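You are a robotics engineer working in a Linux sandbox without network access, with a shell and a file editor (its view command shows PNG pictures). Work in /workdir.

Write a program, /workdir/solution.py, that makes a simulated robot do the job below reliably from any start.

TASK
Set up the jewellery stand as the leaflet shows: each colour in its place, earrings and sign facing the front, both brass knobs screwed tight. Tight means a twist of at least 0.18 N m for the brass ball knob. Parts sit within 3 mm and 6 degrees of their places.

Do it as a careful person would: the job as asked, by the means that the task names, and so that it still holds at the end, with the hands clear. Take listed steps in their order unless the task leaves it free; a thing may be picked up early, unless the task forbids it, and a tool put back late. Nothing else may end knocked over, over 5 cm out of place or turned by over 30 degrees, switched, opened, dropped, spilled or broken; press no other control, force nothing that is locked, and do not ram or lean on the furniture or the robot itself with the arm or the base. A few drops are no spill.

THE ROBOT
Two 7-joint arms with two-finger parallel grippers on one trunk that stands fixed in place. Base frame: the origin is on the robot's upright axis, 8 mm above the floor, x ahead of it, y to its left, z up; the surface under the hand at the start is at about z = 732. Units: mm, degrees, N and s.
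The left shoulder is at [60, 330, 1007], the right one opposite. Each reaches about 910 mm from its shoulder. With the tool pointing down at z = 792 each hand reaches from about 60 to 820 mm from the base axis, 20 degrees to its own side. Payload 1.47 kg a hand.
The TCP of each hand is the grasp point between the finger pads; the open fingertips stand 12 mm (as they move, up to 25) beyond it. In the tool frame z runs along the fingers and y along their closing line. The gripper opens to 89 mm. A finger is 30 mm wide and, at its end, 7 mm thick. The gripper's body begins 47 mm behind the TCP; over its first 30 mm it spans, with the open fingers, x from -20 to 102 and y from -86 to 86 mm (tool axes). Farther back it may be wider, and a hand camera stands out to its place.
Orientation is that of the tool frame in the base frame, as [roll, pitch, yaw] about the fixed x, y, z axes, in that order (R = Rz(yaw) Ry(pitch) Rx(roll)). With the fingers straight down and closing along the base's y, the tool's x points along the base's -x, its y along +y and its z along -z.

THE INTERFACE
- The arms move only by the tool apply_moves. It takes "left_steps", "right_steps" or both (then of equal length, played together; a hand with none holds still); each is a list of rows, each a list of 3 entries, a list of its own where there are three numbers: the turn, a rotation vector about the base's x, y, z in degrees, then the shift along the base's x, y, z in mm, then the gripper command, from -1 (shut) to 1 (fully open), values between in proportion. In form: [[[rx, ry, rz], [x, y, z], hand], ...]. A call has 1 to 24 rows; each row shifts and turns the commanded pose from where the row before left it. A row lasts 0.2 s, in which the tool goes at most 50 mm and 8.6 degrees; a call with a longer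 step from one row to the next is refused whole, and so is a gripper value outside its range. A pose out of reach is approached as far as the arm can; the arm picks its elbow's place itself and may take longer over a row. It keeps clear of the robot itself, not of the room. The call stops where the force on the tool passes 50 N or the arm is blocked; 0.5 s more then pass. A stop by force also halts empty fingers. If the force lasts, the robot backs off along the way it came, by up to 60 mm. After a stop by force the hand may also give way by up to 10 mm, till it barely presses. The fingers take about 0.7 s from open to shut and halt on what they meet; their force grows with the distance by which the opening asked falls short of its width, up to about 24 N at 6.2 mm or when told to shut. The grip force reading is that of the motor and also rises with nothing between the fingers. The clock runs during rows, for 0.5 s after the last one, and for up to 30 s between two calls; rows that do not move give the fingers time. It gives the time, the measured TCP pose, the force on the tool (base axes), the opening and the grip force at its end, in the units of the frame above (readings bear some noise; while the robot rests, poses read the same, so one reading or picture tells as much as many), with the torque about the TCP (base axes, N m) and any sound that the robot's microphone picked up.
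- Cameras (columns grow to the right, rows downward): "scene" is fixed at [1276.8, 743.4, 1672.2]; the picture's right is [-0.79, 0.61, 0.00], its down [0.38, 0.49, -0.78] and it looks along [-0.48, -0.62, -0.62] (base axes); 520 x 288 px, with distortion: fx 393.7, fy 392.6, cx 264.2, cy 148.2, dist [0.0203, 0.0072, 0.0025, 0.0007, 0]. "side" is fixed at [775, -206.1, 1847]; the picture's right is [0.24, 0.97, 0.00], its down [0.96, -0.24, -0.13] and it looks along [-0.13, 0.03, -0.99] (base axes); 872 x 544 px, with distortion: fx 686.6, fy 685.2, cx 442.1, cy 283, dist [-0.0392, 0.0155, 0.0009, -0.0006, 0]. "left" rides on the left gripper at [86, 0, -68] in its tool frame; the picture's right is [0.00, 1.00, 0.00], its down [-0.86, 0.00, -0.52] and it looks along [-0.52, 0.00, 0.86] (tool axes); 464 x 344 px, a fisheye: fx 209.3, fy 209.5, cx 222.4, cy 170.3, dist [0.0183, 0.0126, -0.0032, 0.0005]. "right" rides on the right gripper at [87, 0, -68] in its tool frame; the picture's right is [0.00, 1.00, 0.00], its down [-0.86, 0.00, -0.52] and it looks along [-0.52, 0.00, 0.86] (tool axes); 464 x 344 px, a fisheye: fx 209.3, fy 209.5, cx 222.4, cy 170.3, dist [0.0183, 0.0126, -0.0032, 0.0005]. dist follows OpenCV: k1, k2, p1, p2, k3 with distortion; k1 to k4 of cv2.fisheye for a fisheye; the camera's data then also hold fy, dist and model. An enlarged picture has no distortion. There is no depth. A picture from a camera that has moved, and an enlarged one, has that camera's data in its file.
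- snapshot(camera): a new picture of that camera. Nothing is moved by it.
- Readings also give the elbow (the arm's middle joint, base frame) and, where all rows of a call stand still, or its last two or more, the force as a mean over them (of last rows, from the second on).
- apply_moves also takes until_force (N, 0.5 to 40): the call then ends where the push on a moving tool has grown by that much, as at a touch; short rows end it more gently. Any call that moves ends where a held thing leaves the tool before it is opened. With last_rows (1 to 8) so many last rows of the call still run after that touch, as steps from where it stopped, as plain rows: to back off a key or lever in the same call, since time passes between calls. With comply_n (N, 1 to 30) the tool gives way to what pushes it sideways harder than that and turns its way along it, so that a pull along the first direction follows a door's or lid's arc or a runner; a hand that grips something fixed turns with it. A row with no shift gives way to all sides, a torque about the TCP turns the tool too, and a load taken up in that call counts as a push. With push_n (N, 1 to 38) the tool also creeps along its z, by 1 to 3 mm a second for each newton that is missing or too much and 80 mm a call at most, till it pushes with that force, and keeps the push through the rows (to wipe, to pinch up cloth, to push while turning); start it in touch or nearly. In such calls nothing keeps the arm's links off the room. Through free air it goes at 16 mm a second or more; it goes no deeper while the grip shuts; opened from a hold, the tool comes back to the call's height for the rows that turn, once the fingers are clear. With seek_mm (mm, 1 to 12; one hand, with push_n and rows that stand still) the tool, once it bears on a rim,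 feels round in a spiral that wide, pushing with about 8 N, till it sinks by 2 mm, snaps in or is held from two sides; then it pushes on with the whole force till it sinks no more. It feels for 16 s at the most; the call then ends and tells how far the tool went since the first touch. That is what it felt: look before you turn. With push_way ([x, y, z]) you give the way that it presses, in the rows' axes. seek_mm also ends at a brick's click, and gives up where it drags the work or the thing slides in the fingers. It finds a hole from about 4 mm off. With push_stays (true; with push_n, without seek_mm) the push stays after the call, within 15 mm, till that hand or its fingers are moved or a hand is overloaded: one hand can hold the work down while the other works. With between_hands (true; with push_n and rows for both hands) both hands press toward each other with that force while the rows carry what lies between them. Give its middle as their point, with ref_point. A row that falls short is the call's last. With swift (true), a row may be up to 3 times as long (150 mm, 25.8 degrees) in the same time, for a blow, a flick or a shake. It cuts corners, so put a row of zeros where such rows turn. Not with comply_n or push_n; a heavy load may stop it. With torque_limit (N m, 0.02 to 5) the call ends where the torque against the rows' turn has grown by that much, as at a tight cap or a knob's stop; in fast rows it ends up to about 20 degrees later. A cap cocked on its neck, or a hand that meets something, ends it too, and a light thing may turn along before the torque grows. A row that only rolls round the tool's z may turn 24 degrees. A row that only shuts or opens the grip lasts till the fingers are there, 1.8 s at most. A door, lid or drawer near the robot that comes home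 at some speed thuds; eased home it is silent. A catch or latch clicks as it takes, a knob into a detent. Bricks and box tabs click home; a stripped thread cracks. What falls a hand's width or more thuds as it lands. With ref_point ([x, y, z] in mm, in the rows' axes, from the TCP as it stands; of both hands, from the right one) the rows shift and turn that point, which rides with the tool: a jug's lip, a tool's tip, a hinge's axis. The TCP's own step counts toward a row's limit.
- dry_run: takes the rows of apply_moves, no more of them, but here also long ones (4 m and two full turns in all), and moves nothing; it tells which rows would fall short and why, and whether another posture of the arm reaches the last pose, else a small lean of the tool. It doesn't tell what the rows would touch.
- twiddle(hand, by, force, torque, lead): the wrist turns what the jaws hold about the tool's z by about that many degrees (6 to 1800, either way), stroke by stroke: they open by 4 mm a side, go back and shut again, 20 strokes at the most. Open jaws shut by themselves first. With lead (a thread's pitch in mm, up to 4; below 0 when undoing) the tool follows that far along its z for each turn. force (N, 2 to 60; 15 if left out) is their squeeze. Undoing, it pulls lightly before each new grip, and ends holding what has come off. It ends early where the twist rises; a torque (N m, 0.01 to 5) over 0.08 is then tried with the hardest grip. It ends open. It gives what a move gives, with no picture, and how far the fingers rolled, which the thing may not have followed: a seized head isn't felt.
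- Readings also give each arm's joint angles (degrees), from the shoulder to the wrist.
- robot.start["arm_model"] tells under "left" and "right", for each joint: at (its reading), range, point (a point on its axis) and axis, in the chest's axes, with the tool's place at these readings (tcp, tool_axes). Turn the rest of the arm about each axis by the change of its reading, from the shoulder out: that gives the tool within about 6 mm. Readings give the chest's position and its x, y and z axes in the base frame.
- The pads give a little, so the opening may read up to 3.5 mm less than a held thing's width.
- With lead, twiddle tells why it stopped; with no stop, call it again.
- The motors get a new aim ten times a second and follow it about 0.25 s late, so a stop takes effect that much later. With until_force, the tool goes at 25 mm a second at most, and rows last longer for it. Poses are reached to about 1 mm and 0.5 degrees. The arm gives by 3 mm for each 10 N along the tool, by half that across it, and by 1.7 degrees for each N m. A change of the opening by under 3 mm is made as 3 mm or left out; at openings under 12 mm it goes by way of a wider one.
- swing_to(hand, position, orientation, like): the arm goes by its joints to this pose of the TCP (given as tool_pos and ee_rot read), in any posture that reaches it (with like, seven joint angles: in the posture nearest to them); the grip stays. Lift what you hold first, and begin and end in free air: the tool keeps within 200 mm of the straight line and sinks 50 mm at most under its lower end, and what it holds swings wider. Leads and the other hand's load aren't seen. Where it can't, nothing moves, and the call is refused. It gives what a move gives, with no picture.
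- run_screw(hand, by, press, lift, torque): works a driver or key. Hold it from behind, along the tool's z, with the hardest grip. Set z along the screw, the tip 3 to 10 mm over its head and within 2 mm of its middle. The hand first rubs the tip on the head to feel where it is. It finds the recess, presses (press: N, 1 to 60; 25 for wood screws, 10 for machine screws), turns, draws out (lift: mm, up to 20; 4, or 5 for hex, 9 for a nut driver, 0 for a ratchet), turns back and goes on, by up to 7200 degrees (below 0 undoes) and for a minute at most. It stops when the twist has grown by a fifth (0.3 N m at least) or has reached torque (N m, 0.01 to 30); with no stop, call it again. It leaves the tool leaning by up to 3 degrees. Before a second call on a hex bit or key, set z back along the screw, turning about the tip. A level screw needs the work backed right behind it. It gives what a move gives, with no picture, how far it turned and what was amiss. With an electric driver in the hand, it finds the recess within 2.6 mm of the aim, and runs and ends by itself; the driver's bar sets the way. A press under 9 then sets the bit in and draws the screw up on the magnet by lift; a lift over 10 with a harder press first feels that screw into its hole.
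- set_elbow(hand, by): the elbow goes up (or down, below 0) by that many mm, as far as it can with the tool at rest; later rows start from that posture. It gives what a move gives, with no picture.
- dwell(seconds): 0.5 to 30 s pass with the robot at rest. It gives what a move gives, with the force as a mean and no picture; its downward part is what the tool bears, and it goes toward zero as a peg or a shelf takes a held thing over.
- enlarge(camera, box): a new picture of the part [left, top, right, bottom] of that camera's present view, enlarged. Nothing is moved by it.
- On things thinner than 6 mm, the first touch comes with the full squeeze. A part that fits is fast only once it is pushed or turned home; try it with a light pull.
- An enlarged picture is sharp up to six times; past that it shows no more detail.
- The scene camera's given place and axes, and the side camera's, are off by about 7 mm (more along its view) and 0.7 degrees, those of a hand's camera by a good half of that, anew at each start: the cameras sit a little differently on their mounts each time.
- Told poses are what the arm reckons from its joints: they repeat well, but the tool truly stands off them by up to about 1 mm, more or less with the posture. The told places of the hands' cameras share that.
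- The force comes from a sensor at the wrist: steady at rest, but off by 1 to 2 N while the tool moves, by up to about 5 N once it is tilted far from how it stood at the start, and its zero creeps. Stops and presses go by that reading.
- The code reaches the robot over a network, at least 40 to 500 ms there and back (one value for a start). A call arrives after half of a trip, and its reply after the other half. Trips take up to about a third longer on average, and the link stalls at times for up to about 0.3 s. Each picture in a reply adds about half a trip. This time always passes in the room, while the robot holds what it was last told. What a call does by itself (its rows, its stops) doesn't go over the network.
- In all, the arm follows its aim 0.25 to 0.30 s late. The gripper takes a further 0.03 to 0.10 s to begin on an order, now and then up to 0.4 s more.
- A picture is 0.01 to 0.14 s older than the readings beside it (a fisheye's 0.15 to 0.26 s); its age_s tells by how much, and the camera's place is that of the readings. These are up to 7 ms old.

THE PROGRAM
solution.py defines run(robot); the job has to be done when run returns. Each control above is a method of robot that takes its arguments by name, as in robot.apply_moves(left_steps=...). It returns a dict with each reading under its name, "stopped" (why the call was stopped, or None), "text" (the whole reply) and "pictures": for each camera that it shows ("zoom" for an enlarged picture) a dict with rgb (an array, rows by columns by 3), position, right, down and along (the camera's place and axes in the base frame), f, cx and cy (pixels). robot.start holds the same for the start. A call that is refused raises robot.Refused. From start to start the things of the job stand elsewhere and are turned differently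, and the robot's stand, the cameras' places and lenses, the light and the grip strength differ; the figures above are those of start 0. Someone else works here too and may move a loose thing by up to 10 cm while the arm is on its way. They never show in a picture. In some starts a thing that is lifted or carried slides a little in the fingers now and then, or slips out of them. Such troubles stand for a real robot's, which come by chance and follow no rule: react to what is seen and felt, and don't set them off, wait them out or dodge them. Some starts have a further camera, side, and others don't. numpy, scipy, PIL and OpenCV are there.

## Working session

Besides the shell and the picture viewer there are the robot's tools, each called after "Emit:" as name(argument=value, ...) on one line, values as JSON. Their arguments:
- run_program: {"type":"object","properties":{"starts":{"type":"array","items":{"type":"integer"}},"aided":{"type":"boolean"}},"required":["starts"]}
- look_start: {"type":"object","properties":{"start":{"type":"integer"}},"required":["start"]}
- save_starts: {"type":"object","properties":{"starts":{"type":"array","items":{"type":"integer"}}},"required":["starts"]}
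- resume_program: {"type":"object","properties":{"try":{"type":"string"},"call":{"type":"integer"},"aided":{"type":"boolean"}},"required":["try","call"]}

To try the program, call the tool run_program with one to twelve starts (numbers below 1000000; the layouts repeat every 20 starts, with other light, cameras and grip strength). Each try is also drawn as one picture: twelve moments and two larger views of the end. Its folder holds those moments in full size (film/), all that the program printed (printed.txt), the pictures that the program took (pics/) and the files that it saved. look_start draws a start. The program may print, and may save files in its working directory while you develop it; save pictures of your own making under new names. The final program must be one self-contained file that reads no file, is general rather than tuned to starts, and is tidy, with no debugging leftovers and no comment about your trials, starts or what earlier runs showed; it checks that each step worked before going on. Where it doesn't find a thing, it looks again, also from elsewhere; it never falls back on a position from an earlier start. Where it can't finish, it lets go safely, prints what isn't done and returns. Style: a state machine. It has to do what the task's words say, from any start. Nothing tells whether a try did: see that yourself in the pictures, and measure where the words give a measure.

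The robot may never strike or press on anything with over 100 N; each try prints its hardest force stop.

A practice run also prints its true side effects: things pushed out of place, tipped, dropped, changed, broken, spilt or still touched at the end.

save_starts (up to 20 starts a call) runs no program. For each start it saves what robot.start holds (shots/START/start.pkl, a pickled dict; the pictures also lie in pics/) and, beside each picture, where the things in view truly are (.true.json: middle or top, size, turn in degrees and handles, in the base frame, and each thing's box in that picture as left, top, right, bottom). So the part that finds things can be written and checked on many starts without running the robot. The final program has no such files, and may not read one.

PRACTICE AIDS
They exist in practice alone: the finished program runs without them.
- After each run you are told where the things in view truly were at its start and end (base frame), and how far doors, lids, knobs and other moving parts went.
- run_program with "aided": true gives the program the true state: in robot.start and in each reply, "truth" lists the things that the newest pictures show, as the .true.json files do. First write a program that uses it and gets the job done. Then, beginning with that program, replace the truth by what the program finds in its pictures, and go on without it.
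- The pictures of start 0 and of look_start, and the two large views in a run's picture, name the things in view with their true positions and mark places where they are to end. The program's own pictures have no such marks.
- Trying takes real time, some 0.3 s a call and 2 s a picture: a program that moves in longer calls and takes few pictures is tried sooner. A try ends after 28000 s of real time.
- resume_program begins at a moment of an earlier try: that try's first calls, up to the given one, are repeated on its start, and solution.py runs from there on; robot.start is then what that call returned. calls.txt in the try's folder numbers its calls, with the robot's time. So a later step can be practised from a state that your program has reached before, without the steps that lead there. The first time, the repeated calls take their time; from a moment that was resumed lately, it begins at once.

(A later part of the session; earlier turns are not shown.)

```bash
cd /workdir; cat src/10_geometry.py src/20_kit.py src/30_pictures.py
```

```text
import collections
import copy
import enum
import functools
import itertools
from dataclasses import dataclass, field

import cv2
import numpy as np
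from scipy.spatial import ConvexHull
from scipy.spatial.transform import Rotation

# ---------------------------------------------------------------------------
# Geometry. Poses are 4 x 4 matrices; lengths are in mm, angles in degrees.
# ---------------------------------------------------------------------------

X, Y, Z = np.eye(3)
inverse = np.linalg.inv


def unit(v):
    v = np.asarray(v, float)
    return v / np.maximum(np.linalg.norm(v, axis=-1, keepdims=True), 1e-12)


def norm(v):
    return np.linalg.norm(v, axis=-1)


def shift(x=0.0, y=0.0, z=0.0):
    pose = np.eye(4)
    pose[:3, 3] = x, y, z
    return pose


def turn(vector, about=None):
    """A turn by a rotation vector, about the origin or about a point."""
    pose = np.eye(4)
    pose[:3, :3] = cv2.Rodrigues(np.radians(np.asarray(vector, float)))[0]
    if about is not None:
        pose[:3, 3] = about - pose[:3, :3] @ about
    return pose


def apply(pose, points):
    return np.asarray(points, float) @ pose[:3, :3].T + pose[:3, 3]


def turn_between(start, end):
    """The rotation vector, in base axes, that leads from one pose to another."""
    return Rotation.from_matrix(end[:3, :3] @ start[:3, :3].T).as_rotvec(degrees=True)


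def angle(a, b):
    return float(np.degrees(np.arccos(np.clip(unit(a) @ unit(b), -1, 1))))


def tilt_of(pose):
    return angle(pose[:3, 2], Z)


def swing(a, b):
    """The shortest rotation vector that takes direction a to direction b."""
    axis = np.cross(a, b)
    if norm(axis) < 1e-9:
        axis = np.cross(a, X if abs(a[0]) < 0.9 else Y)
    return unit(axis) * angle(a, b)


def heading(v):
    return float(np.degrees(np.arctan2(v[1], v[0])))


def blend(start, end, share):
    pose = turn(turn_between(start, end) * share) @ start
    pose[:3, 3] = start[:3, 3] + share * (end[:3, 3] - start[:3, 3])
    return pose


def both_ways(values):
    return [0] + [sign * value for value in values for sign in (1, -1)]


def circle(radius, z, count):
    phase = (np.arange(count) + 0.5) * 2 * np.pi / count
    return np.c_[radius * np.cos(phase), radius * np.sin(phase), np.full(count, float(z))]


class Shape:
    """A solid made of convex pieces, with the edges that a camera can see on it.

    Its trim is a set of surface points that differ from its main colour and so tell its sides apart;
    its blank is the mirror image of these on its plain side.
    """

    def __init__(self, spacing=1.5):
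        self.spacing = spacing
        self.corners, self.planes, self.rounds, self.balls = [], [], [], []
        self.points = self.tangents = self.trim = self.blank = np.zeros((0, 3))
        self.middle, self.radius = np.zeros(3), 0.0

    def piece(self, corners):
        corners = np.asarray(corners, float)
        self.corners.append(corners)
        self.planes.append(np.unique(np.round(ConvexHull(corners).equations, 5), axis=0))
        self.cloud = np.vstack(self.corners)
        self.all_planes = np.vstack(self.planes)
        self.first_plane = np.cumsum([0] + [len(p) for p in self.planes[:-1]])
        self.middle = (self.cloud.min(0) + self.cloud.max(0)) / 2
        self.half_size = self.cloud.max(0) - self.middle
        self.radius = norm(self.cloud - self.middle).max()
        return self

    def mark(self, points, tangents):
        self.points = np.vstack([self.points, points])
        self.tangents = np.vstack([self.tangents, np.broadcast_to(unit(tangents), np.shape(points))])
        return self

    def trimmed(self, xs, ys, zs):
        self.trim, body = np.array(list(itertools.product(xs, ys, zs)), float), self.corners[0]
        self.blank = np.where(np.ptp(self.trim, axis=0) > 0, self.trim, 2 * body.mean(0) - self.trim)
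        return self

    def line(self, a, b, spacing=None):
        a, b = np.asarray(a, float), np.asarray(b, float)
        count = max(1, round(norm(b - a) / (spacing or self.spacing)))
        return self.mark(a + np.outer((np.arange(count) + 1) / (count + 1), b - a), b - a)

    def loop(self, corners, spacing=None):
        for a, b in zip(corners, np.roll(corners, 1, axis=0)):
            self.line(a, b, spacing)
        return self

    def oblong(self, x, y, z, size_x, size_y, spacing=None):
        signs = np.array([[-1, -1, 0], [1, -1, 0], [1, 1, 0], [-1, 1, 0]])
        return self.loop(signs * [size_x / 2, size_y / 2, 0] + [x, y, z], spacing)

    def rim(self, radius, z, x=0.0, y=0.0):
        points = circle(radius, 0, max(12, round(2 * np.pi * radius / self.spacing)))
        return self.mark(points + [x, y, z], np.cross(Z, points))

    def box(self, xs, ys, zs, edges=True, spacing=None, pose=np.eye(4)):
        corners = apply(pose, list(itertools.product(xs, ys, zs)))
        for i, bit in itertools.product(range(8), (1, 2, 4)):
            if edges and not i & bit:
                self.line(corners[i], corners[i | bit], spacing)
        return self.piece(corners)

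    def lathe(self, *profile, rims=(0, -1)):
        """A convex body of revolution about z, from (radius, z) pairs."""
        self.rounds += list(zip(profile, profile[1:]))
        for index in rims:
            self.rim(*profile[index])
        return self.piece(np.vstack([circle(r, z, 20) for r, z in profile]))

    def ball(self, middle, radius):
        self.balls.append((np.array(middle, float), radius))
        return self.piece(middle + radius * np.vstack([np.eye(3), -np.eye(3), circle(0.82, 0.58, 4), circle(0.82, -0.58, 4)]))

    def edges(self, eye):
        """Points and tangents of the creases, and of the outlines seen from the eye."""
        points, tangents = [self.points], [self.tangents]
        for (r0, z0), (r1, z1) in self.rounds:
            cosine = (r0 + (r1 - r0) * (eye[2] - z0) / (z1 - z0)) / max(norm(eye[:2]), 1e-6)
            if abs(cosine) >= 0.97:
                continue
            count = max(1, round(np.hypot(r1 - r0, z1 - z0) / self.spacing))
            for side in (-1, 1):
                phase = np.arctan2(eye[1], eye[0]) + side * np.arccos(cosine)
                out = np.array([np.cos(phase), np.sin(phase), 0])
                along = (r1 - r0) * out + (z1 - z0) * Z
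                points.append(r0 * out + z0 * Z + np.outer((np.arange(count) + 0.5) / count, along))
                tangents.append(np.tile(unit(along), (count, 1)))
        for middle, radius in self.balls:
            out = apply(turn(swing(Z, eye - middle)), circle(1, 0, 16))
            points.append(middle + radius * out)
            tangents.append(np.cross(unit(eye - middle), out))
        return np.vstack(points), np.vstack(tangents)

    def skin(self):
        """Points along the edges of all pieces, for measuring gaps."""
        points = [self.cloud]
        for corners in self.corners:
            hull = ConvexHull(corners)
            for face, side in zip(*np.nonzero(hull.neighbors > np.arange(len(hull.neighbors))[:, None])):
                if hull.equations[face, :3] @ hull.equations[hull.neighbors[face, side], :3] < 0.999:
                    a, b = corners[np.delete(hull.simplices[face], side)]
                    points.append(np.linspace(a, b, int(norm(b - a) / 4) + 2)[1:-1])
        return np.vstack(points)

    def distance(self, points):
        """A lower bound of each point's distance from the solid, negative inside it."""
        if len(points) > 20000:
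            return np.concatenate([self.distance(half) for half in np.array_split(points, 2)])
        heights = points @ self.all_planes[:, :3].T + self.all_planes[:, 3]
        return np.maximum.reduceat(heights, self.first_plane, axis=1).min(1)

    def hides(self, points, eye, grown=0.0):
        """Which of the points the solid hides from the eye."""
        if not len(points):
            return np.zeros(0, bool)
        normals, offsets = self.all_planes[:, :3], self.all_planes[:, 3] - grown
        here = points @ normals.T + offsets
        fall = here - (normals @ eye + offsets)
        fall[np.abs(fall) < 1e-9] = 1e-9
        crossing = here / fall
        enters = np.maximum.reduceat(np.where(fall > 0, crossing, 0), self.first_plane, axis=1)
        leaves = np.minimum.reduceat(np.where(fall < 0, crossing, 1), self.first_plane, axis=1)
        return (np.maximum(enters, 0) < np.minimum(leaves, 1)).any(1)


def gap_between(first, second, most):
    """The gap between two (shape, pose) pairs, measured up to most mm."""
    if norm(apply(first[1], first[0].middle) - apply(second[1], second[0].middle)) \
            > first[0].radius + second[0].radius + most:
        return most
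    for (shape, pose), (other, other_pose) in ((first, second), (second, first)):
        points = apply(inverse(other_pose) @ pose, shape.skin)
        points = points[(np.abs(points - other.middle) < other.half_size + most).all(1)]
        if len(points):
            most = min(most, other.distance(points).min())
    return most
# ---------------------------------------------------------------------------
# The kit. In each thing's own frame x is its front and z = 0 its underside.
# ---------------------------------------------------------------------------

OPEN, CAMERA_PLACE = 88.9, (86, 0, -68)
NOMINAL_TABLE = 738.0
PLINTH_TOP, TRAY_TOP, RAIL_TOP = 24.0, 16.0, 24.0
POST_FLOOR, SLOT_FLOOR, POCKET_FLOOR, TRAY_POST_FLOOR, TRAY_SLOT_FLOOR = 9.5, 11.0, 18.0, 4.0, 5.0
POST_SHOULDER, POST_HEIGHT, BRIDGE_THICKNESS, PEG, COLLAR_TOP = 86.3, 106.6, 12.0, 9.0, 20.0
KNOB_WIDTH, THREAD_TURNS = 25, 6
POST_X, POST_YS = -66.0, (-122.0, 122.0)
CONE_YS = (-62.0, 0.0, 62.0)
SLOT_X, SLOT_YS = -4.0, (-75.0, 0.0, 75.0)
FRONT_X, POCKET_YS, SIGN_Y = 60.0, (-110.0, -40.0, 30.0), 106.0
TRAY_POST_YS, TRAY_CONE_YS = (-116.0, -56.0), (5.0, 60.0, 115.0)
TRAY_SLOT_X, TRAY_SLOT_YS = -74.8, (-88.0, 0.0, 88.0)

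# The leaflet's colours, from left to right as seen from the front.
LEAFLET_COLOURS = {
    "ring": ("gold", "red", "teal"),
    "card": ("pink", "blue", "yellow"),
    "pad": ("green", "purple", "orange"),
}

# Hue, its tolerance, and the range of saturation, in light that makes the trays neutral.
COLOURS = {
    "gold": (44, 14, 0.22, 1.1), "walnut": (23, 10, 0.22, 0.62), "orange": (25, 10, 0.55, 1.1),
    "yellow": (48, 12, 0.4, 1.1), "green": (132, 16, 0.3, 1.1), "teal": (176, 18, 0.1, 1.1),
    "blue": (213, 16, 0.16, 1.1), "purple": (274, 20, 0.22, 1.1), "pink": (355, 20, 0.11, 0.5),
    "red": (359, 10, 0.33, 1.1), "grey": (0, 999, -1, 0.1), "black": (0, 999, -1, 0.3),
    "cream": (0, 999, -1, 0.16), "tinged": (0, 999, -1, 0.45),
}


def finger_tip(opening):
    """How far the fingertips stand beyond the TCP; their links swing out as they close."""
    return np.sqrt(55.0 ** 2 - (opening / 2 - 9.0) ** 2) - 29.9


@functools.lru_cache(maxsize=None)
def hand_shape(opening, whole=True):
    """The gripper in the tool frame: the whole of it, or only what its own camera sees."""
    shape, tip, half = Shape(), finger_tip(opening), opening / 2
    knuckle = np.interp(opening, [0, 45, OPEN], [53, 73, 87])
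    profile = [(15.7, -40), (15.7, -3), (14.8, -0.9), (12.7, 0)]
    for side in (-1, 1):
        shape.piece([[sign * x, side * (half + y), tip + z] for x, z in profile for sign in (-1, 1) for y in (0, 7)])
        shape.box((-7.5, 7.5), (side * (half + 6), side * (half + 14)), (tip - 40, tip - 6), edges=False)
        shape.box((-15, 15), (side * (half + 2), side * (half + 19)), (tip - 56, tip - 38), edges=False)
        shape.box((-10, 10), (side * (half + 10), side * (half + 35)), (tip - 75, tip - 50), edges=False)
        shape.box((-7, 7), (side * 30, side * knuckle), (-90, tip - 60), edges=False)
    shape.box((-24, 24), (-53, 53), (-85, -47), edges=False).box((-37, 37), (-51, 51), (-150, -85), edges=False)
    if whole:
        shape.box((-58, -30), (-20, 20), (-122, -76), edges=False).box((37, 75), (-6, 6), (-125, -88), edges=False)
        shape.box((74, 110), (-14, 14), (-96, -60), edges=False)
    return shape


def finger_shape(opening):
    """The fingers with the edges that they show to the hand camera."""
    shape, tip, half = Shape(1.0), finger_tip(opening), opening / 2 + 0.1
    for side in (-1, 1):
        shape.box((-14, 14), (side * (half + 1), side * (half + 6)), (tip - 30, tip - 2), edges=False)
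        shape.line([-15.1, side * half, tip - 32], [-15.1, side * half, tip - 4.5])
        shape.line([-12, side * half, tip - 0.8], [12, side * half, tip - 0.8])
        shape.line([15.6, side * (half + 7), tip - 18], [15.6, side * (half + 7), tip - 4.5])
        shape.line([14.7, side * (half + 2.5), tip - 0.9], [14.7, side * (half + 6.5), tip - 0.9], 0.4)
        shape.line([7.5, side * (half + 14), tip - 28], [7.5, side * (half + 14), tip - 12])
    return shape


def plinth_shape():
    shape = Shape(2.5).box((-95, 95), (-150, 150), (0, PLINTH_TOP), edges=False)
    shape.oblong(0, 0, PLINTH_TOP, 190, 300, 5.0).oblong(FRONT_X, SIGN_Y, PLINTH_TOP, 6.1, 61.1)
    for x, ys, size in ((POST_X, POST_YS, (16.5, 16.5)), (SLOT_X, SLOT_YS, (5.5, 53)), (FRONT_X, POCKET_YS, (43, 43))):
        for y in ys:
            shape.oblong(x, y, PLINTH_TOP, *size)
    return shape


def leaflet_shape():
    """The leaning sheet, with its origin in the middle of its lower edge, and the prop behind it."""
    rounding = 2 * unit([way for way in itertools.product((-1, 0, 1), repeat=3) if any(way)])
    sheet = np.vstack([rounding + [-2, y, z] for y in (-208, 208) for z in (2, 298)])
    shape = Shape(8.0).piece(apply(turn(-30 * Y), sheet))
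    shape.loop(apply(turn(-30 * Y), [[0, -210, 3], [0, 210, 3], [0, 210, 300], [0, -210, 300]]))
    return shape.piece([[x, y, z] for x, z in ((-6, 0), (-200, 0), (-200, 5), (-135, 215)) for y in (-205, 205)])


def bridge_shape():
    shape = Shape(1.2).box((-21, 21), (-140, 140), (0, BRIDGE_THICKNESS), spacing=3.0)
    for radius, ys in ((3.85, POST_YS), (4.2, CONE_YS)):
        for y in ys:
            shape.rim(radius, BRIDGE_THICKNESS, y=y)
    return shape


def knob_shape():
    shape = Shape(1.5).lathe((12.65, 0.4), (12.65, 11), (12, 12), rims=(0, 1, 2)).lathe((9, 12), (5, 14), rims=(0,))
    return shape.lathe((5, 14), (5, 17), rims=()).lathe((5, 17), (8, 20), (8, 24), (4.5, 27.2), (1, 29.5), rims=(1, 2))


def ring_shape():
    shape, outer, inner = Shape(1.5), circle(11.65, 0, 16), circle(9.35, 0, 16)
    for i in range(16):
        wall = np.array([outer[i - 1], outer[i], inner[i - 1], inner[i]])
        shape.piece(np.vstack([wall, wall + 7.6 * Z]))
    shape.rounds.append(((11.65, 0.5), (11.65, 7.5)))
    return shape.rim(11.65, 0.55).rim(11.65, 7.6).rim(9.15, 0).rim(9.15, 8.45)


def plate_shape(thickness, width, height):
    """An upright plate. Its short edges weigh more, since only they show where it ends when it is seen edge-on."""
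    shape = Shape(2.0).box((-thickness / 2, thickness / 2), (-width / 2, width / 2), (0, height))
< truncated lines 338-498 >
...   def project(self, points):
        return self.lens(apply(inverse(self.pose), points))

    def covers(self, pixels, border=3):
        inside = ((pixels >= border) & (pixels <= self.size - 1 - border)).all(-1)
        if self.shot.get("model") == "fisheye":
            inside &= norm(pixels - [self.shot["cx"], self.shot["cy"]]) < 1.08 * self.shot["f"]
        return inside

    def ray(self, pixel):
        shot = self.shot
        flat = (np.asarray(pixel, float) - [shot["cx"], shot["cy"]]) / [shot["f"], shot.get("fy", shot["f"])]
        if shot.get("model") == "fisheye":
            theta = np.linspace(0, 1.5, 200)
            bent = theta * np.polyval([*shot["dist"][::-1], 1], theta ** 2)
            flat = unit(flat) * np.tan(np.interp(norm(flat), bent, theta))[..., None]
        return unit(np.insert(flat, 2, 1, axis=-1)) @ self.pose[:3, :3].T

    def at_height(self, ray, z):
        return self.eye + ray * (z - self.eye[2]) / min(ray[2], -0.05)

    def scale(self, point):
        """Pixels for each mm at a point."""
        across = unit(np.cross(point - self.eye, self.pose[:3, 1]))
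        return max(0.05, float(norm(self.project(point + across) - self.project(point))))

    def free(self, points, blockers):
        """Which of the points are in the picture and hidden by nothing."""
        seen = self.covers(self.project(points))
        if not seen.any():
            return seen
        eye, middle = self.eye, points.mean(0)
        spread, line = norm(points - middle).max(), unit(middle - eye)
        for grown, group in ((1.0, [(hand_shape(round(self.opening), False), self.tool)]), (-0.5, blockers)):
            for shape, pose in group:
                if norm(np.cross(apply(pose, shape.middle) - eye, line)) < 1.3 * spread + shape.radius:
                    back = inverse(pose)
                    seen[seen] = ~shape.hides(apply(back, points[seen]), apply(back, eye), grown)
        return seen

    def outline(self, shape, pose, blockers):
        """The visible edge points of a shape: in its own frame, as pixels, and their normals."""
        to_camera = inverse(self.pose) @ pose
        eye = inverse(to_camera)[:3, 3]
        points, tangents = shape.edges(eye)
        seen = ~shape.hides(points, eye, -0.12) & (np.abs((unit(points - eye) * tangents).sum(1)) < 0.97)
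        points, tangents = points[seen], tangents[seen]
        if blockers is None:
            seen = self.covers(self.lens(apply(to_camera, points)))
        else:
            seen = self.free(apply(pose, points), blockers)
        points, tangents = points[seen], tangents[seen]
        pixels = self.lens(apply(to_camera, points))
        along = unit(self.lens(apply(to_camera, points + 0.1 * tangents)) - pixels)
        return points, pixels, along[:, ::-1] * [1, -1]

    def silhouette(self, shape, pose, border):
        """A mask of the pixels that a shape covers, and the pixel at the mask's upper left corner."""
        pieces = [self.project(apply(pose, corners)) for corners in shape.corners]
        corner = np.floor(np.clip(np.vstack(pieces).min(0), -self.size, self.size)).astype(int) - border
        size = np.clip(np.vstack(pieces).max(0), corner, 2 * self.size).astype(int) + border + 2 - corner
        mask = np.zeros(size[::-1], np.uint8)
        for pixels in pieces:
            cv2.fillConvexPoly(mask, cv2.convexHull(np.int32(8 * np.clip(pixels - corner, -1e4, 1e4))), 1, shift=3)
        return mask, corner

    def tint(self, colour):
        """How well each pixel matches a colour (0 to 1)."""
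        if colour not in self.tints:
            hue, saturation, value = cv2.split(cv2.cvtColor(self.rgb * self.camera.gains, cv2.COLOR_RGB2HSV))
            saturation = saturation * np.clip((254 - self.rgb.min(2)) / 20, 0, 1)
            wanted, tolerance, least, most = COLOURS[colour]
            match = np.clip(2.5 - 2 * np.abs((hue - wanted + 180) % 360 - 180) / tolerance, 0, 1)
            match *= np.clip(0.5 + np.minimum(saturation - least, most - saturation) / 0.07, 0, 1)
            if colour == "black":
                match *= np.clip(2.5 - 4 * value / np.median(value), 0, 1)
            self.tints[colour] = match.astype(np.float32)
        return self.tints[colour]

    def from_above(self, middle, half, cell):
        """The picture redrawn on the level plane round a point, with pixels of cell mm."""
        result, count = copy.copy(self), int(half / cell)
        looking_down = shift(*self.eye) @ turn(180 * X)
        result.aim = inverse(self.pose) @ looking_down
        x, y, height = apply(inverse(looking_down), middle) / cell
        rows, columns = cell * np.mgrid[-count:count + 1, -count:count + 1]
        points = middle + np.dstack([columns, -rows, 0 * rows])
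        smooth = cv2.GaussianBlur(np.float32(self.shot["rgb"]), (0, 0), max(0.1, 0.35 * cell * self.scale(middle)))
        result.develop({"rgb": sample(smooth, self.project(points)), "f": height, "cx": count - x, "cy": count - y})
        coarse = points[::4, ::4]
        seen = np.float32(self.free(coarse.reshape(-1, 3), [])).reshape(coarse.shape[:2])
        return result, cv2.erode(cv2.resize(seen, tuple(result.size)), np.ones((5, 5)))

    def edges_near(self, pixels, normals, reach):
        """Offsets along the normals at which the picture has edges, and how clear each is (0 to 1)."""
        steps = np.arange(-np.ceil(reach) - 1, np.ceil(reach) + 2)
        spots = pixels[:, None] + steps[None, :, None] * normals[:, None]
        slope_u, slope_v, colour = (sample(image, spots) for image in (*self.slopes, self.rgb))
        nu, nv = normals[:, 0, None, None], normals[:, 1, None, None]
        across, along = norm(slope_u * nu + slope_v * nv), norm(slope_v * nu - slope_u * nv)
        before, here, after = across[:, :-2], across[:, 1:-1], across[:, 2:]
        peak = (here >= before) & (here > after) & (here > 2.5 * self.grain) & (here > 1.7 * along[:, 1:-1])
        offsets = steps[1:-1] + np.clip(0.5 * (before - after) / np.minimum(before + after - 2 * here, -1e-6), -1, 1)
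        faint = 2.5 * self.grain + 0.012 * norm(colour[:, 1:-1])
        return offsets, peak * here / (here + faint)


def sample(image, pixels):
    return cv2.remap(image, np.clip(pixels, -1e4, 1e4).astype(np.float32), None, cv2.INTER_LINEAR,
                     borderMode=cv2.BORDER_REPLICATE)


def adjust(sights, spreads, reach):
    """Find the parameters that lay shapes on the edges in pictures.

    Each sight is (picture, shape, pose as a function of the parameters, blockers). The parameters
    start at zero and are believed to lie within their spreads; edges are sought within reach mm.
    """
    spreads = np.asarray(spreads, float)
    values = np.zeros(len(spreads))
    nudges = 0.01 * np.eye(len(spreads))
    for width in [w for w in (16, 10, 6, 4, 2.5, 1.6, 1.0, 0.6) if w <= reach] + [0.4]:
        matches = []
        for picture, shape, pose_of, blockers in sights:
            pose = pose_of(values)
            points, pixels, normals = picture.outline(shape, pose, blockers)
            if len(points):
                span = max(1.5, width * picture.scale(apply(pose, points.mean(0))))
                offsets, clear = picture.edges_near(pixels, normals, min(span, 60))
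                matches.append((picture, pose_of, points, pixels, normals, span, offsets, clear))
        for narrowing in (0.6, 0.45, 0.35):
            matrix, vector = np.diag(spreads ** -2), -values * spreads ** -2
            for picture, pose_of, points, pixels, normals, span, offsets, clear in matches:
                to_camera = inverse(picture.pose)
                poses = np.array([to_camera @ pose_of(v) for v in (values, *(values + nudges))])
                seen = picture.lens(points @ poses[:, :3, :3].transpose(0, 2, 1) + poses[:, None, :3, 3])
                moved = ((seen - pixels) * normals).sum(2)
                gaps = offsets - moved[0][:, None]
                trust = clear * np.exp(-0.5 * (gaps / (narrowing * span)) ** 2)
                best = np.arange(len(points)), trust.argmax(1)
                slopes = (moved[1:] - moved[0]) / 0.01
                weighted = slopes * trust[best] / max(1.0, 0.5 * span) ** 2
                matrix += weighted @ slopes.T
                vector += weighted @ gaps[best]
            values += np.linalg.solve(matrix, vector)
    return values


def edge_matches(picture, shape, pose, blockers, slack=0.3):
    """How well the picture bears out each visible edge point of a shape (0 to 1), and the edge's normal there."""
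    points, pixels, normals = picture.outline(shape, pose, blockers)
    if not len(points):
        return np.zeros(0), normals
    span = max(0.8, slack * picture.scale(apply(pose, points.mean(0))))
    offsets, clear = picture.edges_near(pixels, normals, 2.5 * span)
    return (np.minimum(1.4 * clear, 1) * np.exp(-0.5 * (offsets / span) ** 2)).max(1), normals


def edge_support(picture, shape, pose, blockers, slack=0.3):
    """How well the picture's edges bear out a pose (0 to 1), and on how many points that rests."""
    matches = edge_matches(picture, shape, pose, blockers, slack)[0]
    return float(matches.sum() / max(len(matches), 1)), len(matches)


def fit(pictures, shape, pose, blockers, reach=4.0, rise=3.0, tilt=0.01, spin=10.0):
    """Refine a pose. Rise, tilt and spin tell how far its height and its angles may be off."""
    middle = apply(pose, shape.middle)

    def pose_of(values):
        return shift(*values[:3]) @ turn(values[3:], middle) @ pose

    sights = [(picture, shape, pose_of, blockers) for picture in pictures]
    return pose_of(adjust(sights, [2 * reach, 2 * reach, rise, tilt, tilt, spin], reach))


def likeness(picture, shape, colour, pose, blockers):
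    """How well a picture shows a thing at a pose (0 to 1), and how much the picture can tell about it."""
    support, count = edge_support(picture, shape, pose, blockers, 0.4)
    mask, corner = picture.silhouette(shape, pose, 1)
    pixels = np.argwhere(mask)[::max(1, int(mask.sum()) // 150), ::-1] + corner
    if count < 8 or not len(pixels):
        return 0.0, 0.0
    back, middle = inverse(pose), apply(pose, shape.middle)
    depths = norm(middle - picture.eye) + np.linspace(-1, 1, 15) * shape.radius
    along = picture.eye + picture.ray(pixels)[:, None] * depths[:, None]
    inside = np.maximum(shape.distance(apply(back, along).reshape(-1, 3)), 0).reshape(len(pixels), -1)
    seen = picture.free(along[np.arange(len(pixels)), inside.argmin(1)] + 1.5 * Z, blockers)
    if not seen.any():
        return 0.0, 0.0
    where = tuple(pixels[seen, ::-1].T)
    glare = picture.rgb[where].min(1) > 225
    score = support * min(1.0, 0.2 + 1.5 * np.maximum(picture.tint(colour)[where], 0.4 * glare).mean())

    def share(marks):
        """How much of the colour shows at some points of the shape, or None if they are not seen against its body."""
        marks = apply(pose, marks[~shape.hides(marks, apply(back, picture.eye), -0.12)])
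        body = cv2.convexHull(np.float32(picture.project(apply(pose, shape.corners[0]))))
        marks = [pixel for pixel in picture.project(marks[picture.free(marks, blockers)])
                 if cv2.pointPolygonTest(body, tuple(pixel), True) > 2]
        return sample(picture.tint(colour), np.array([marks])).mean() if marks else None

    trim, blank = share(shape.trim), share(shape.blank)
    if trim is not None:
        score *= 1.12 - 0.24 * trim
    if blank is not None:
        score *= 1 - 0.5 * max(0, picture.tint(colour)[where].mean() - blank - 0.1)
    return score, seen.mean() * min(3.0, picture.scale(middle))


class Finder:
    """Slides the outlines of shapes over a picture that has been redrawn from above."""

    BINS, PAD = 12, 140

    def __init__(self, picture, middle, half, cell, blockers=()):
        self.view, self.seen = picture.from_above(middle, half, cell)
        for shape, pose in blockers:
            mask, corner = self.view.silhouette(shape, pose, 0)
            self.seen *= 1 - cv2.warpAffine(mask, np.c_[np.eye(2), corner], self.seen.shape)
        (slope_u, slope_v), layers = self.view.slopes, []
        faint = 2.5 * self.view.grain + 0.02 * norm(self.view.rgb)
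        for phase in np.arange(self.BINS) * np.pi / self.BINS:
            cosine, sine = np.float32([np.cos(phase), np.sin(phase)])
            across, along = norm(slope_u * cosine + slope_v * sine), norm(slope_v * cosine - slope_u * sine)
            clear = cv2.GaussianBlur((across > 2.8 * along) * across ** 2 / (across ** 2 + faint ** 2), (0, 0), 0.6)
            layers.append(np.pad(np.float32(clear * self.seen), self.PAD))
        self.edges = np.array(layers)
        self.edges -= cv2.blur(self.edges.mean(0), (15, 15))
        self.cell, self.tints = cell, {}

    def tint(self, colour):
        if colour not in self.tints:
            self.tints[colour] = np.pad(self.view.tint(colour) * self.seen, self.PAD)
        return self.tints[colour]

    def spots(self, colour, apart, most):
        """The pixels round which there is most of a colour together with edges."""
        weight = cv2.GaussianBlur(self.tint(colour) * self.edges.max(0), (0, 0), 0.4 * apart / self.cell)
        weight, found = weight[self.PAD:-self.PAD, self.PAD:-self.PAD].copy(), []
        while len(found) < most and weight.max() > 0.02:
            found.append(np.unravel_index(weight.argmax(), weight.shape)[::-1])
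            cv2.circle(weight, found[-1], int(apart / self.cell), 0, -1)
        return found

    def slide(self, shape, colour, pose, reach, blockers=None):
        """The best match within reach mm of a pose, and the line of sight on which the shape's middle then lies."""
        _, pixels, normals = self.view.outline(shape, pose, blockers)
        span, rim = int(reach / self.cell), max(2, int(4 / self.cell))
        mask, corner = self.view.silhouette(shape, pose, rim)
        left, top = corner + self.PAD - span
        patch = self.tint(colour)[max(top, 0):top + len(mask) + 2 * span, max(left, 0):left + mask.shape[1] + 2 * span]
        if len(pixels) < 8 or patch.shape != (len(mask) + 2 * span, mask.shape[1] + 2 * span):
            return 0.0, -Z
        bins = np.round(np.arctan2(normals[:, 1], normals[:, 0]) * self.BINS / np.pi).astype(int) % self.BINS
        scores = np.zeros((2 * span + 1,) * 2, np.float32)
        for layer, (u, v) in zip(bins, np.round(pixels).astype(int) + self.PAD):
            scores += self.edges[layer, v - span:v + span + 1, u - span:u + span + 1]
        around = cv2.dilate(mask, np.ones((2 * rim + 1,) * 2)) - mask
        kernel = np.float32(mask / max(1, mask.sum()) - 0.5 * around / max(1, around.sum()))
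        scores = scores / len(pixels) + 0.5 * cv2.matchTemplate(patch, kernel, cv2.TM_CCORR)
        moved = np.array(np.unravel_index(scores.argmax(), scores.shape)[::-1]) - span
        return float(scores.max()), self.view.ray(self.view.project(apply(pose, shape.middle)) + moved)
```

```bash
cd /workdir; sed -n 108,214p src/20_kit.py; sed -n 1,58p src/30_pictures.py
```

```text
    shape.rounds.append(((11.65, 0.5), (11.65, 7.5)))
    return shape.rim(11.65, 0.55).rim(11.65, 7.6).rim(9.15, 0).rim(9.15, 8.45)


def plate_shape(thickness, width, height):
    """An upright plate. Its short edges weigh more, since only they show where it ends when it is seen edge-on."""
    shape = Shape(2.0).box((-thickness / 2, thickness / 2), (-width / 2, width / 2), (0, height))
    for y, z in itertools.product((-width / 2, width / 2), (0, height)):
        shape.line([-0.6, y, z], [0.6, y, z], 0.12)
    return shape


def card_shape():
    shape = plate_shape(2.4, 50, 64)
    for y in (-11, 11):
        shape.ball([4.75, y, 30.8], 3.5).ball([2.6, y, 45.3], 1.6)
    return shape.trimmed([4.75], (-12, -10, 10, 12), (27.4, 34.2))


def pad_shape():
    shape = Shape(2.0).box((-19.9, 19.9), (-19.9, 19.9), (0, 15.7)).rim(3.8, 18.8)
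    shape.piece(np.vstack([circle(10.5, 15.7, 8), circle(9, 17.5, 8)]))
    for middle in circle(8.55, 19.5, 4):
        shape.ball(middle, 2.15)
    return shape.trimmed((-5, 0, 5), (-4, 4), [17.6])


def sign_shape():
    shape = plate_shape(3, 58, 52).loop([[1.5, -26, 17], [1.5, 26, 17], [1.5, 26, 49], [1.5, -26, 49]])
    return shape.trimmed([1.5], (-22, 0, 22), (20, 32, 46))


def frame_tray_shape():
    shape = Shape(2.5).box((-100, 100), (-150, 150), (0, TRAY_TOP), spacing=6.0)
    for y in TRAY_CONE_YS:
        shape.rim(4.6, TRAY_TOP, POST_X, y)
    for y in TRAY_POST_YS:
        shape.oblong(POST_X, y, TRAY_TOP, 16.5, 16.5)
    for y in (-90, 90):
        shape.box((35, 89), (y - 5, y + 5), (TRAY_TOP, RAIL_TOP), edges=False)
    return shape


def jewellery_tray_shape():
    shape = Shape(4.0).box((-110, 110), (-135, 135), (0, TRAY_TOP), spacing=6.0)
    for y in TRAY_SLOT_YS:
        shape.oblong(TRAY_SLOT_X, y, TRAY_TOP, 3.4, 54.4)
    return shape


SHAPES = {
    "plinth": plinth_shape(),
    "leaflet": leaflet_shape(),
    "frame tray": frame_tray_shape(),
    "jewellery tray": jewellery_tray_shape(),
    "post": Shape(1.2).box((-6.9, 6.9), (-6.9, 6.9), (0, POST_SHOULDER), spacing=2.5)
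                      .lathe((3, POST_SHOULDER), (3, POST_HEIGHT)),
    "bridge": bridge_shape(),
    "knob": knob_shape(),
    "cone": Shape(1.5).lathe((12.5, PEG), (12.5, COLLAR_TOP)).lathe((8.25, COLLAR_TOP), (3, 53))
                      .lathe((3.8, 0.5), (3.8, PEG)),
    "ring": ring_shape(),
    "card": card_shape(),
    "pad": pad_shape(),
    "sign": sign_shape(),
}
BOARDS = ("plinth", "frame tray", "jewellery tray")

# The turn about its own z after which a part looks the same; 0 for round parts.
SYMMETRY = {"post": 90, "bridge": 180, "knob": 0, "cone": 0, "ring": 0, "card": 360, "pad": 90, "sign": 360}

# The ways in which a loose part rests: its tilt about its own y, and the turn after which that looks the same.
RESTS = {
    "post": ((0, 90), (90, 360)),
    "bridge": ((0, 180), (90, 180)),
    "knob": ((0, 0), (90, 360), (112, 360)),
    "cone": ((0, 0), (106, 360)),
    "ring": ((0, 0), (90, 180)),
    "card": ((-90, 360), (90, 360), (101, 360)),
    "pad": ((0, 90), (90, 360), (180, 90)),
    "sign": ((-90, 360), (90, 360)),
}
STANDING, SLOTTED = ("knob", "ring", "pad"), ("card", "sign")
SLOT_PLAY = 6.0  # The angle by which a card or the sign can lean in its slot.

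# Where the plinth and the trays hold parts: the board, and the place in its frame.
BRIDGE_TOP = POST_FLOOR + POST_SHOULDER + BRIDGE_THICKNESS
PLACES = {
    "post": [(POST_X, y, POST_FLOOR) for y in POST_YS],
    "bridge": [(POST_X, 0, POST_FLOOR + POST_SHOULDER)],
    "knob": [(POST_X, y, BRIDGE_TOP) for y in POST_YS],
    "cone": [(POST_X, y, BRIDGE_TOP - PEG) for y in CONE_YS],
    "ring": [(POST_X, y, BRIDGE_TOP - PEG + COLLAR_TOP) for y in CONE_YS],
    "card": [(SLOT_X, y, SLOT_FLOOR) for y in SLOT_YS],
    "pad": [(FRONT_X, y, POCKET_FLOOR) for y in POCKET_YS],
    "sign": [(FRONT_X, SIGN_Y, SLOT_FLOOR)],
}
# What each part is set on or into, how far above its place it begins to engage, and from where on it counts as home.
FITS = {"post": ("plinth", 14, 4), "bridge": ("plinth", 21, 4), "knob": ("post", 9, 6.3), "cone": ("bridge", PEG, 3.5),
        "ring": ("cone", 33, 6), "card": ("plinth", 13, 6), "pad": ("plinth", 5, 2.5), "sign": ("plinth", 13, 6)}
TRAY_SEATS = {
    "post": [(POST_X, y, TRAY_POST_FLOOR) for y in TRAY_POST_YS],
    "bridge": [(62, 0, RAIL_TOP)],
    "cone": [(POST_X, y, TRAY_TOP - PEG) for y in TRAY_CONE_YS + TRAY_POST_YS],
    "card": [(TRAY_SLOT_X, y, TRAY_SLOT_FLOOR) for y in TRAY_SLOT_YS],
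    "sign": [(-12, 86, TRAY_SLOT_FLOOR)],
}
# ---------------------------------------------------------------------------
# Pictures, and fitting shapes to their edges
# ---------------------------------------------------------------------------


def told_pose(shot):
    pose = shift(*shot["position"])
    pose[:3, :3] = Rotation.from_matrix(np.c_[shot["right"], shot["down"], shot["along"]]).as_matrix()
    return pose


class Camera:
    """A hand camera: its place on the tool as told and as measured, its arm's bias, its colour cast and its lens."""

    def __init__(self, shot, tool):
        self.told = inverse(tool) @ told_pose(shot)
        self.mount, self.bias = self.told.copy(), np.zeros(3)
        self.gains = np.ones(3, np.float32)
        self.wide = Picture(shot, self)


class Picture:
    """A picture of a hand camera. Blockers are the (shape, pose) pairs of whatever may stand in its view."""

    def __init__(self, shot, camera, opening=OPEN):
        self.camera, self.opening, self.aim = camera, opening, np.eye(4)
        self.told_tool = told_pose(shot) @ inverse(camera.told)
        self.develop(shot)

    def develop(self, shot):
        self.shot, self.tints = shot, {}
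        self.rgb = cv2.GaussianBlur(np.asarray(shot["rgb"], np.float32), (0, 0), 0.7)
        self.size = np.array(self.rgb.shape[1::-1])
        self.slopes = [cv2.Sobel(self.rgb, -1, dx, 1 - dx, scale=1 / 8) for dx in (1, 0)]
        lit = (self.rgb.min(2) > 8) & (self.rgb.max(2) < 250)
        self.grain = max(0.3, float(np.median(norm(self.slopes[0])[lit])) if lit.any() else 0)

    @property
    def tool(self):
        return shift(*self.camera.bias) @ self.told_tool

    @property
    def pose(self):
        return self.tool @ self.camera.mount @ self.aim

    @property
    def eye(self):
        return self.pose[:3, 3]

    def lens(self, points):
        """Pixels of points given in the camera's frame."""
        shot = self.shot
        if shot.get("model") == "fisheye":
            off_axis = np.maximum(norm(points[..., :2]), 1e-9)
            theta = np.arctan2(off_axis, points[..., 2])
            scale = theta * np.polyval([*shot["dist"][::-1], 1], np.minimum(theta, 1.6) ** 2) / off_axis
        else:
            scale = 1 / np.maximum(points[..., 2], 1.0)
```

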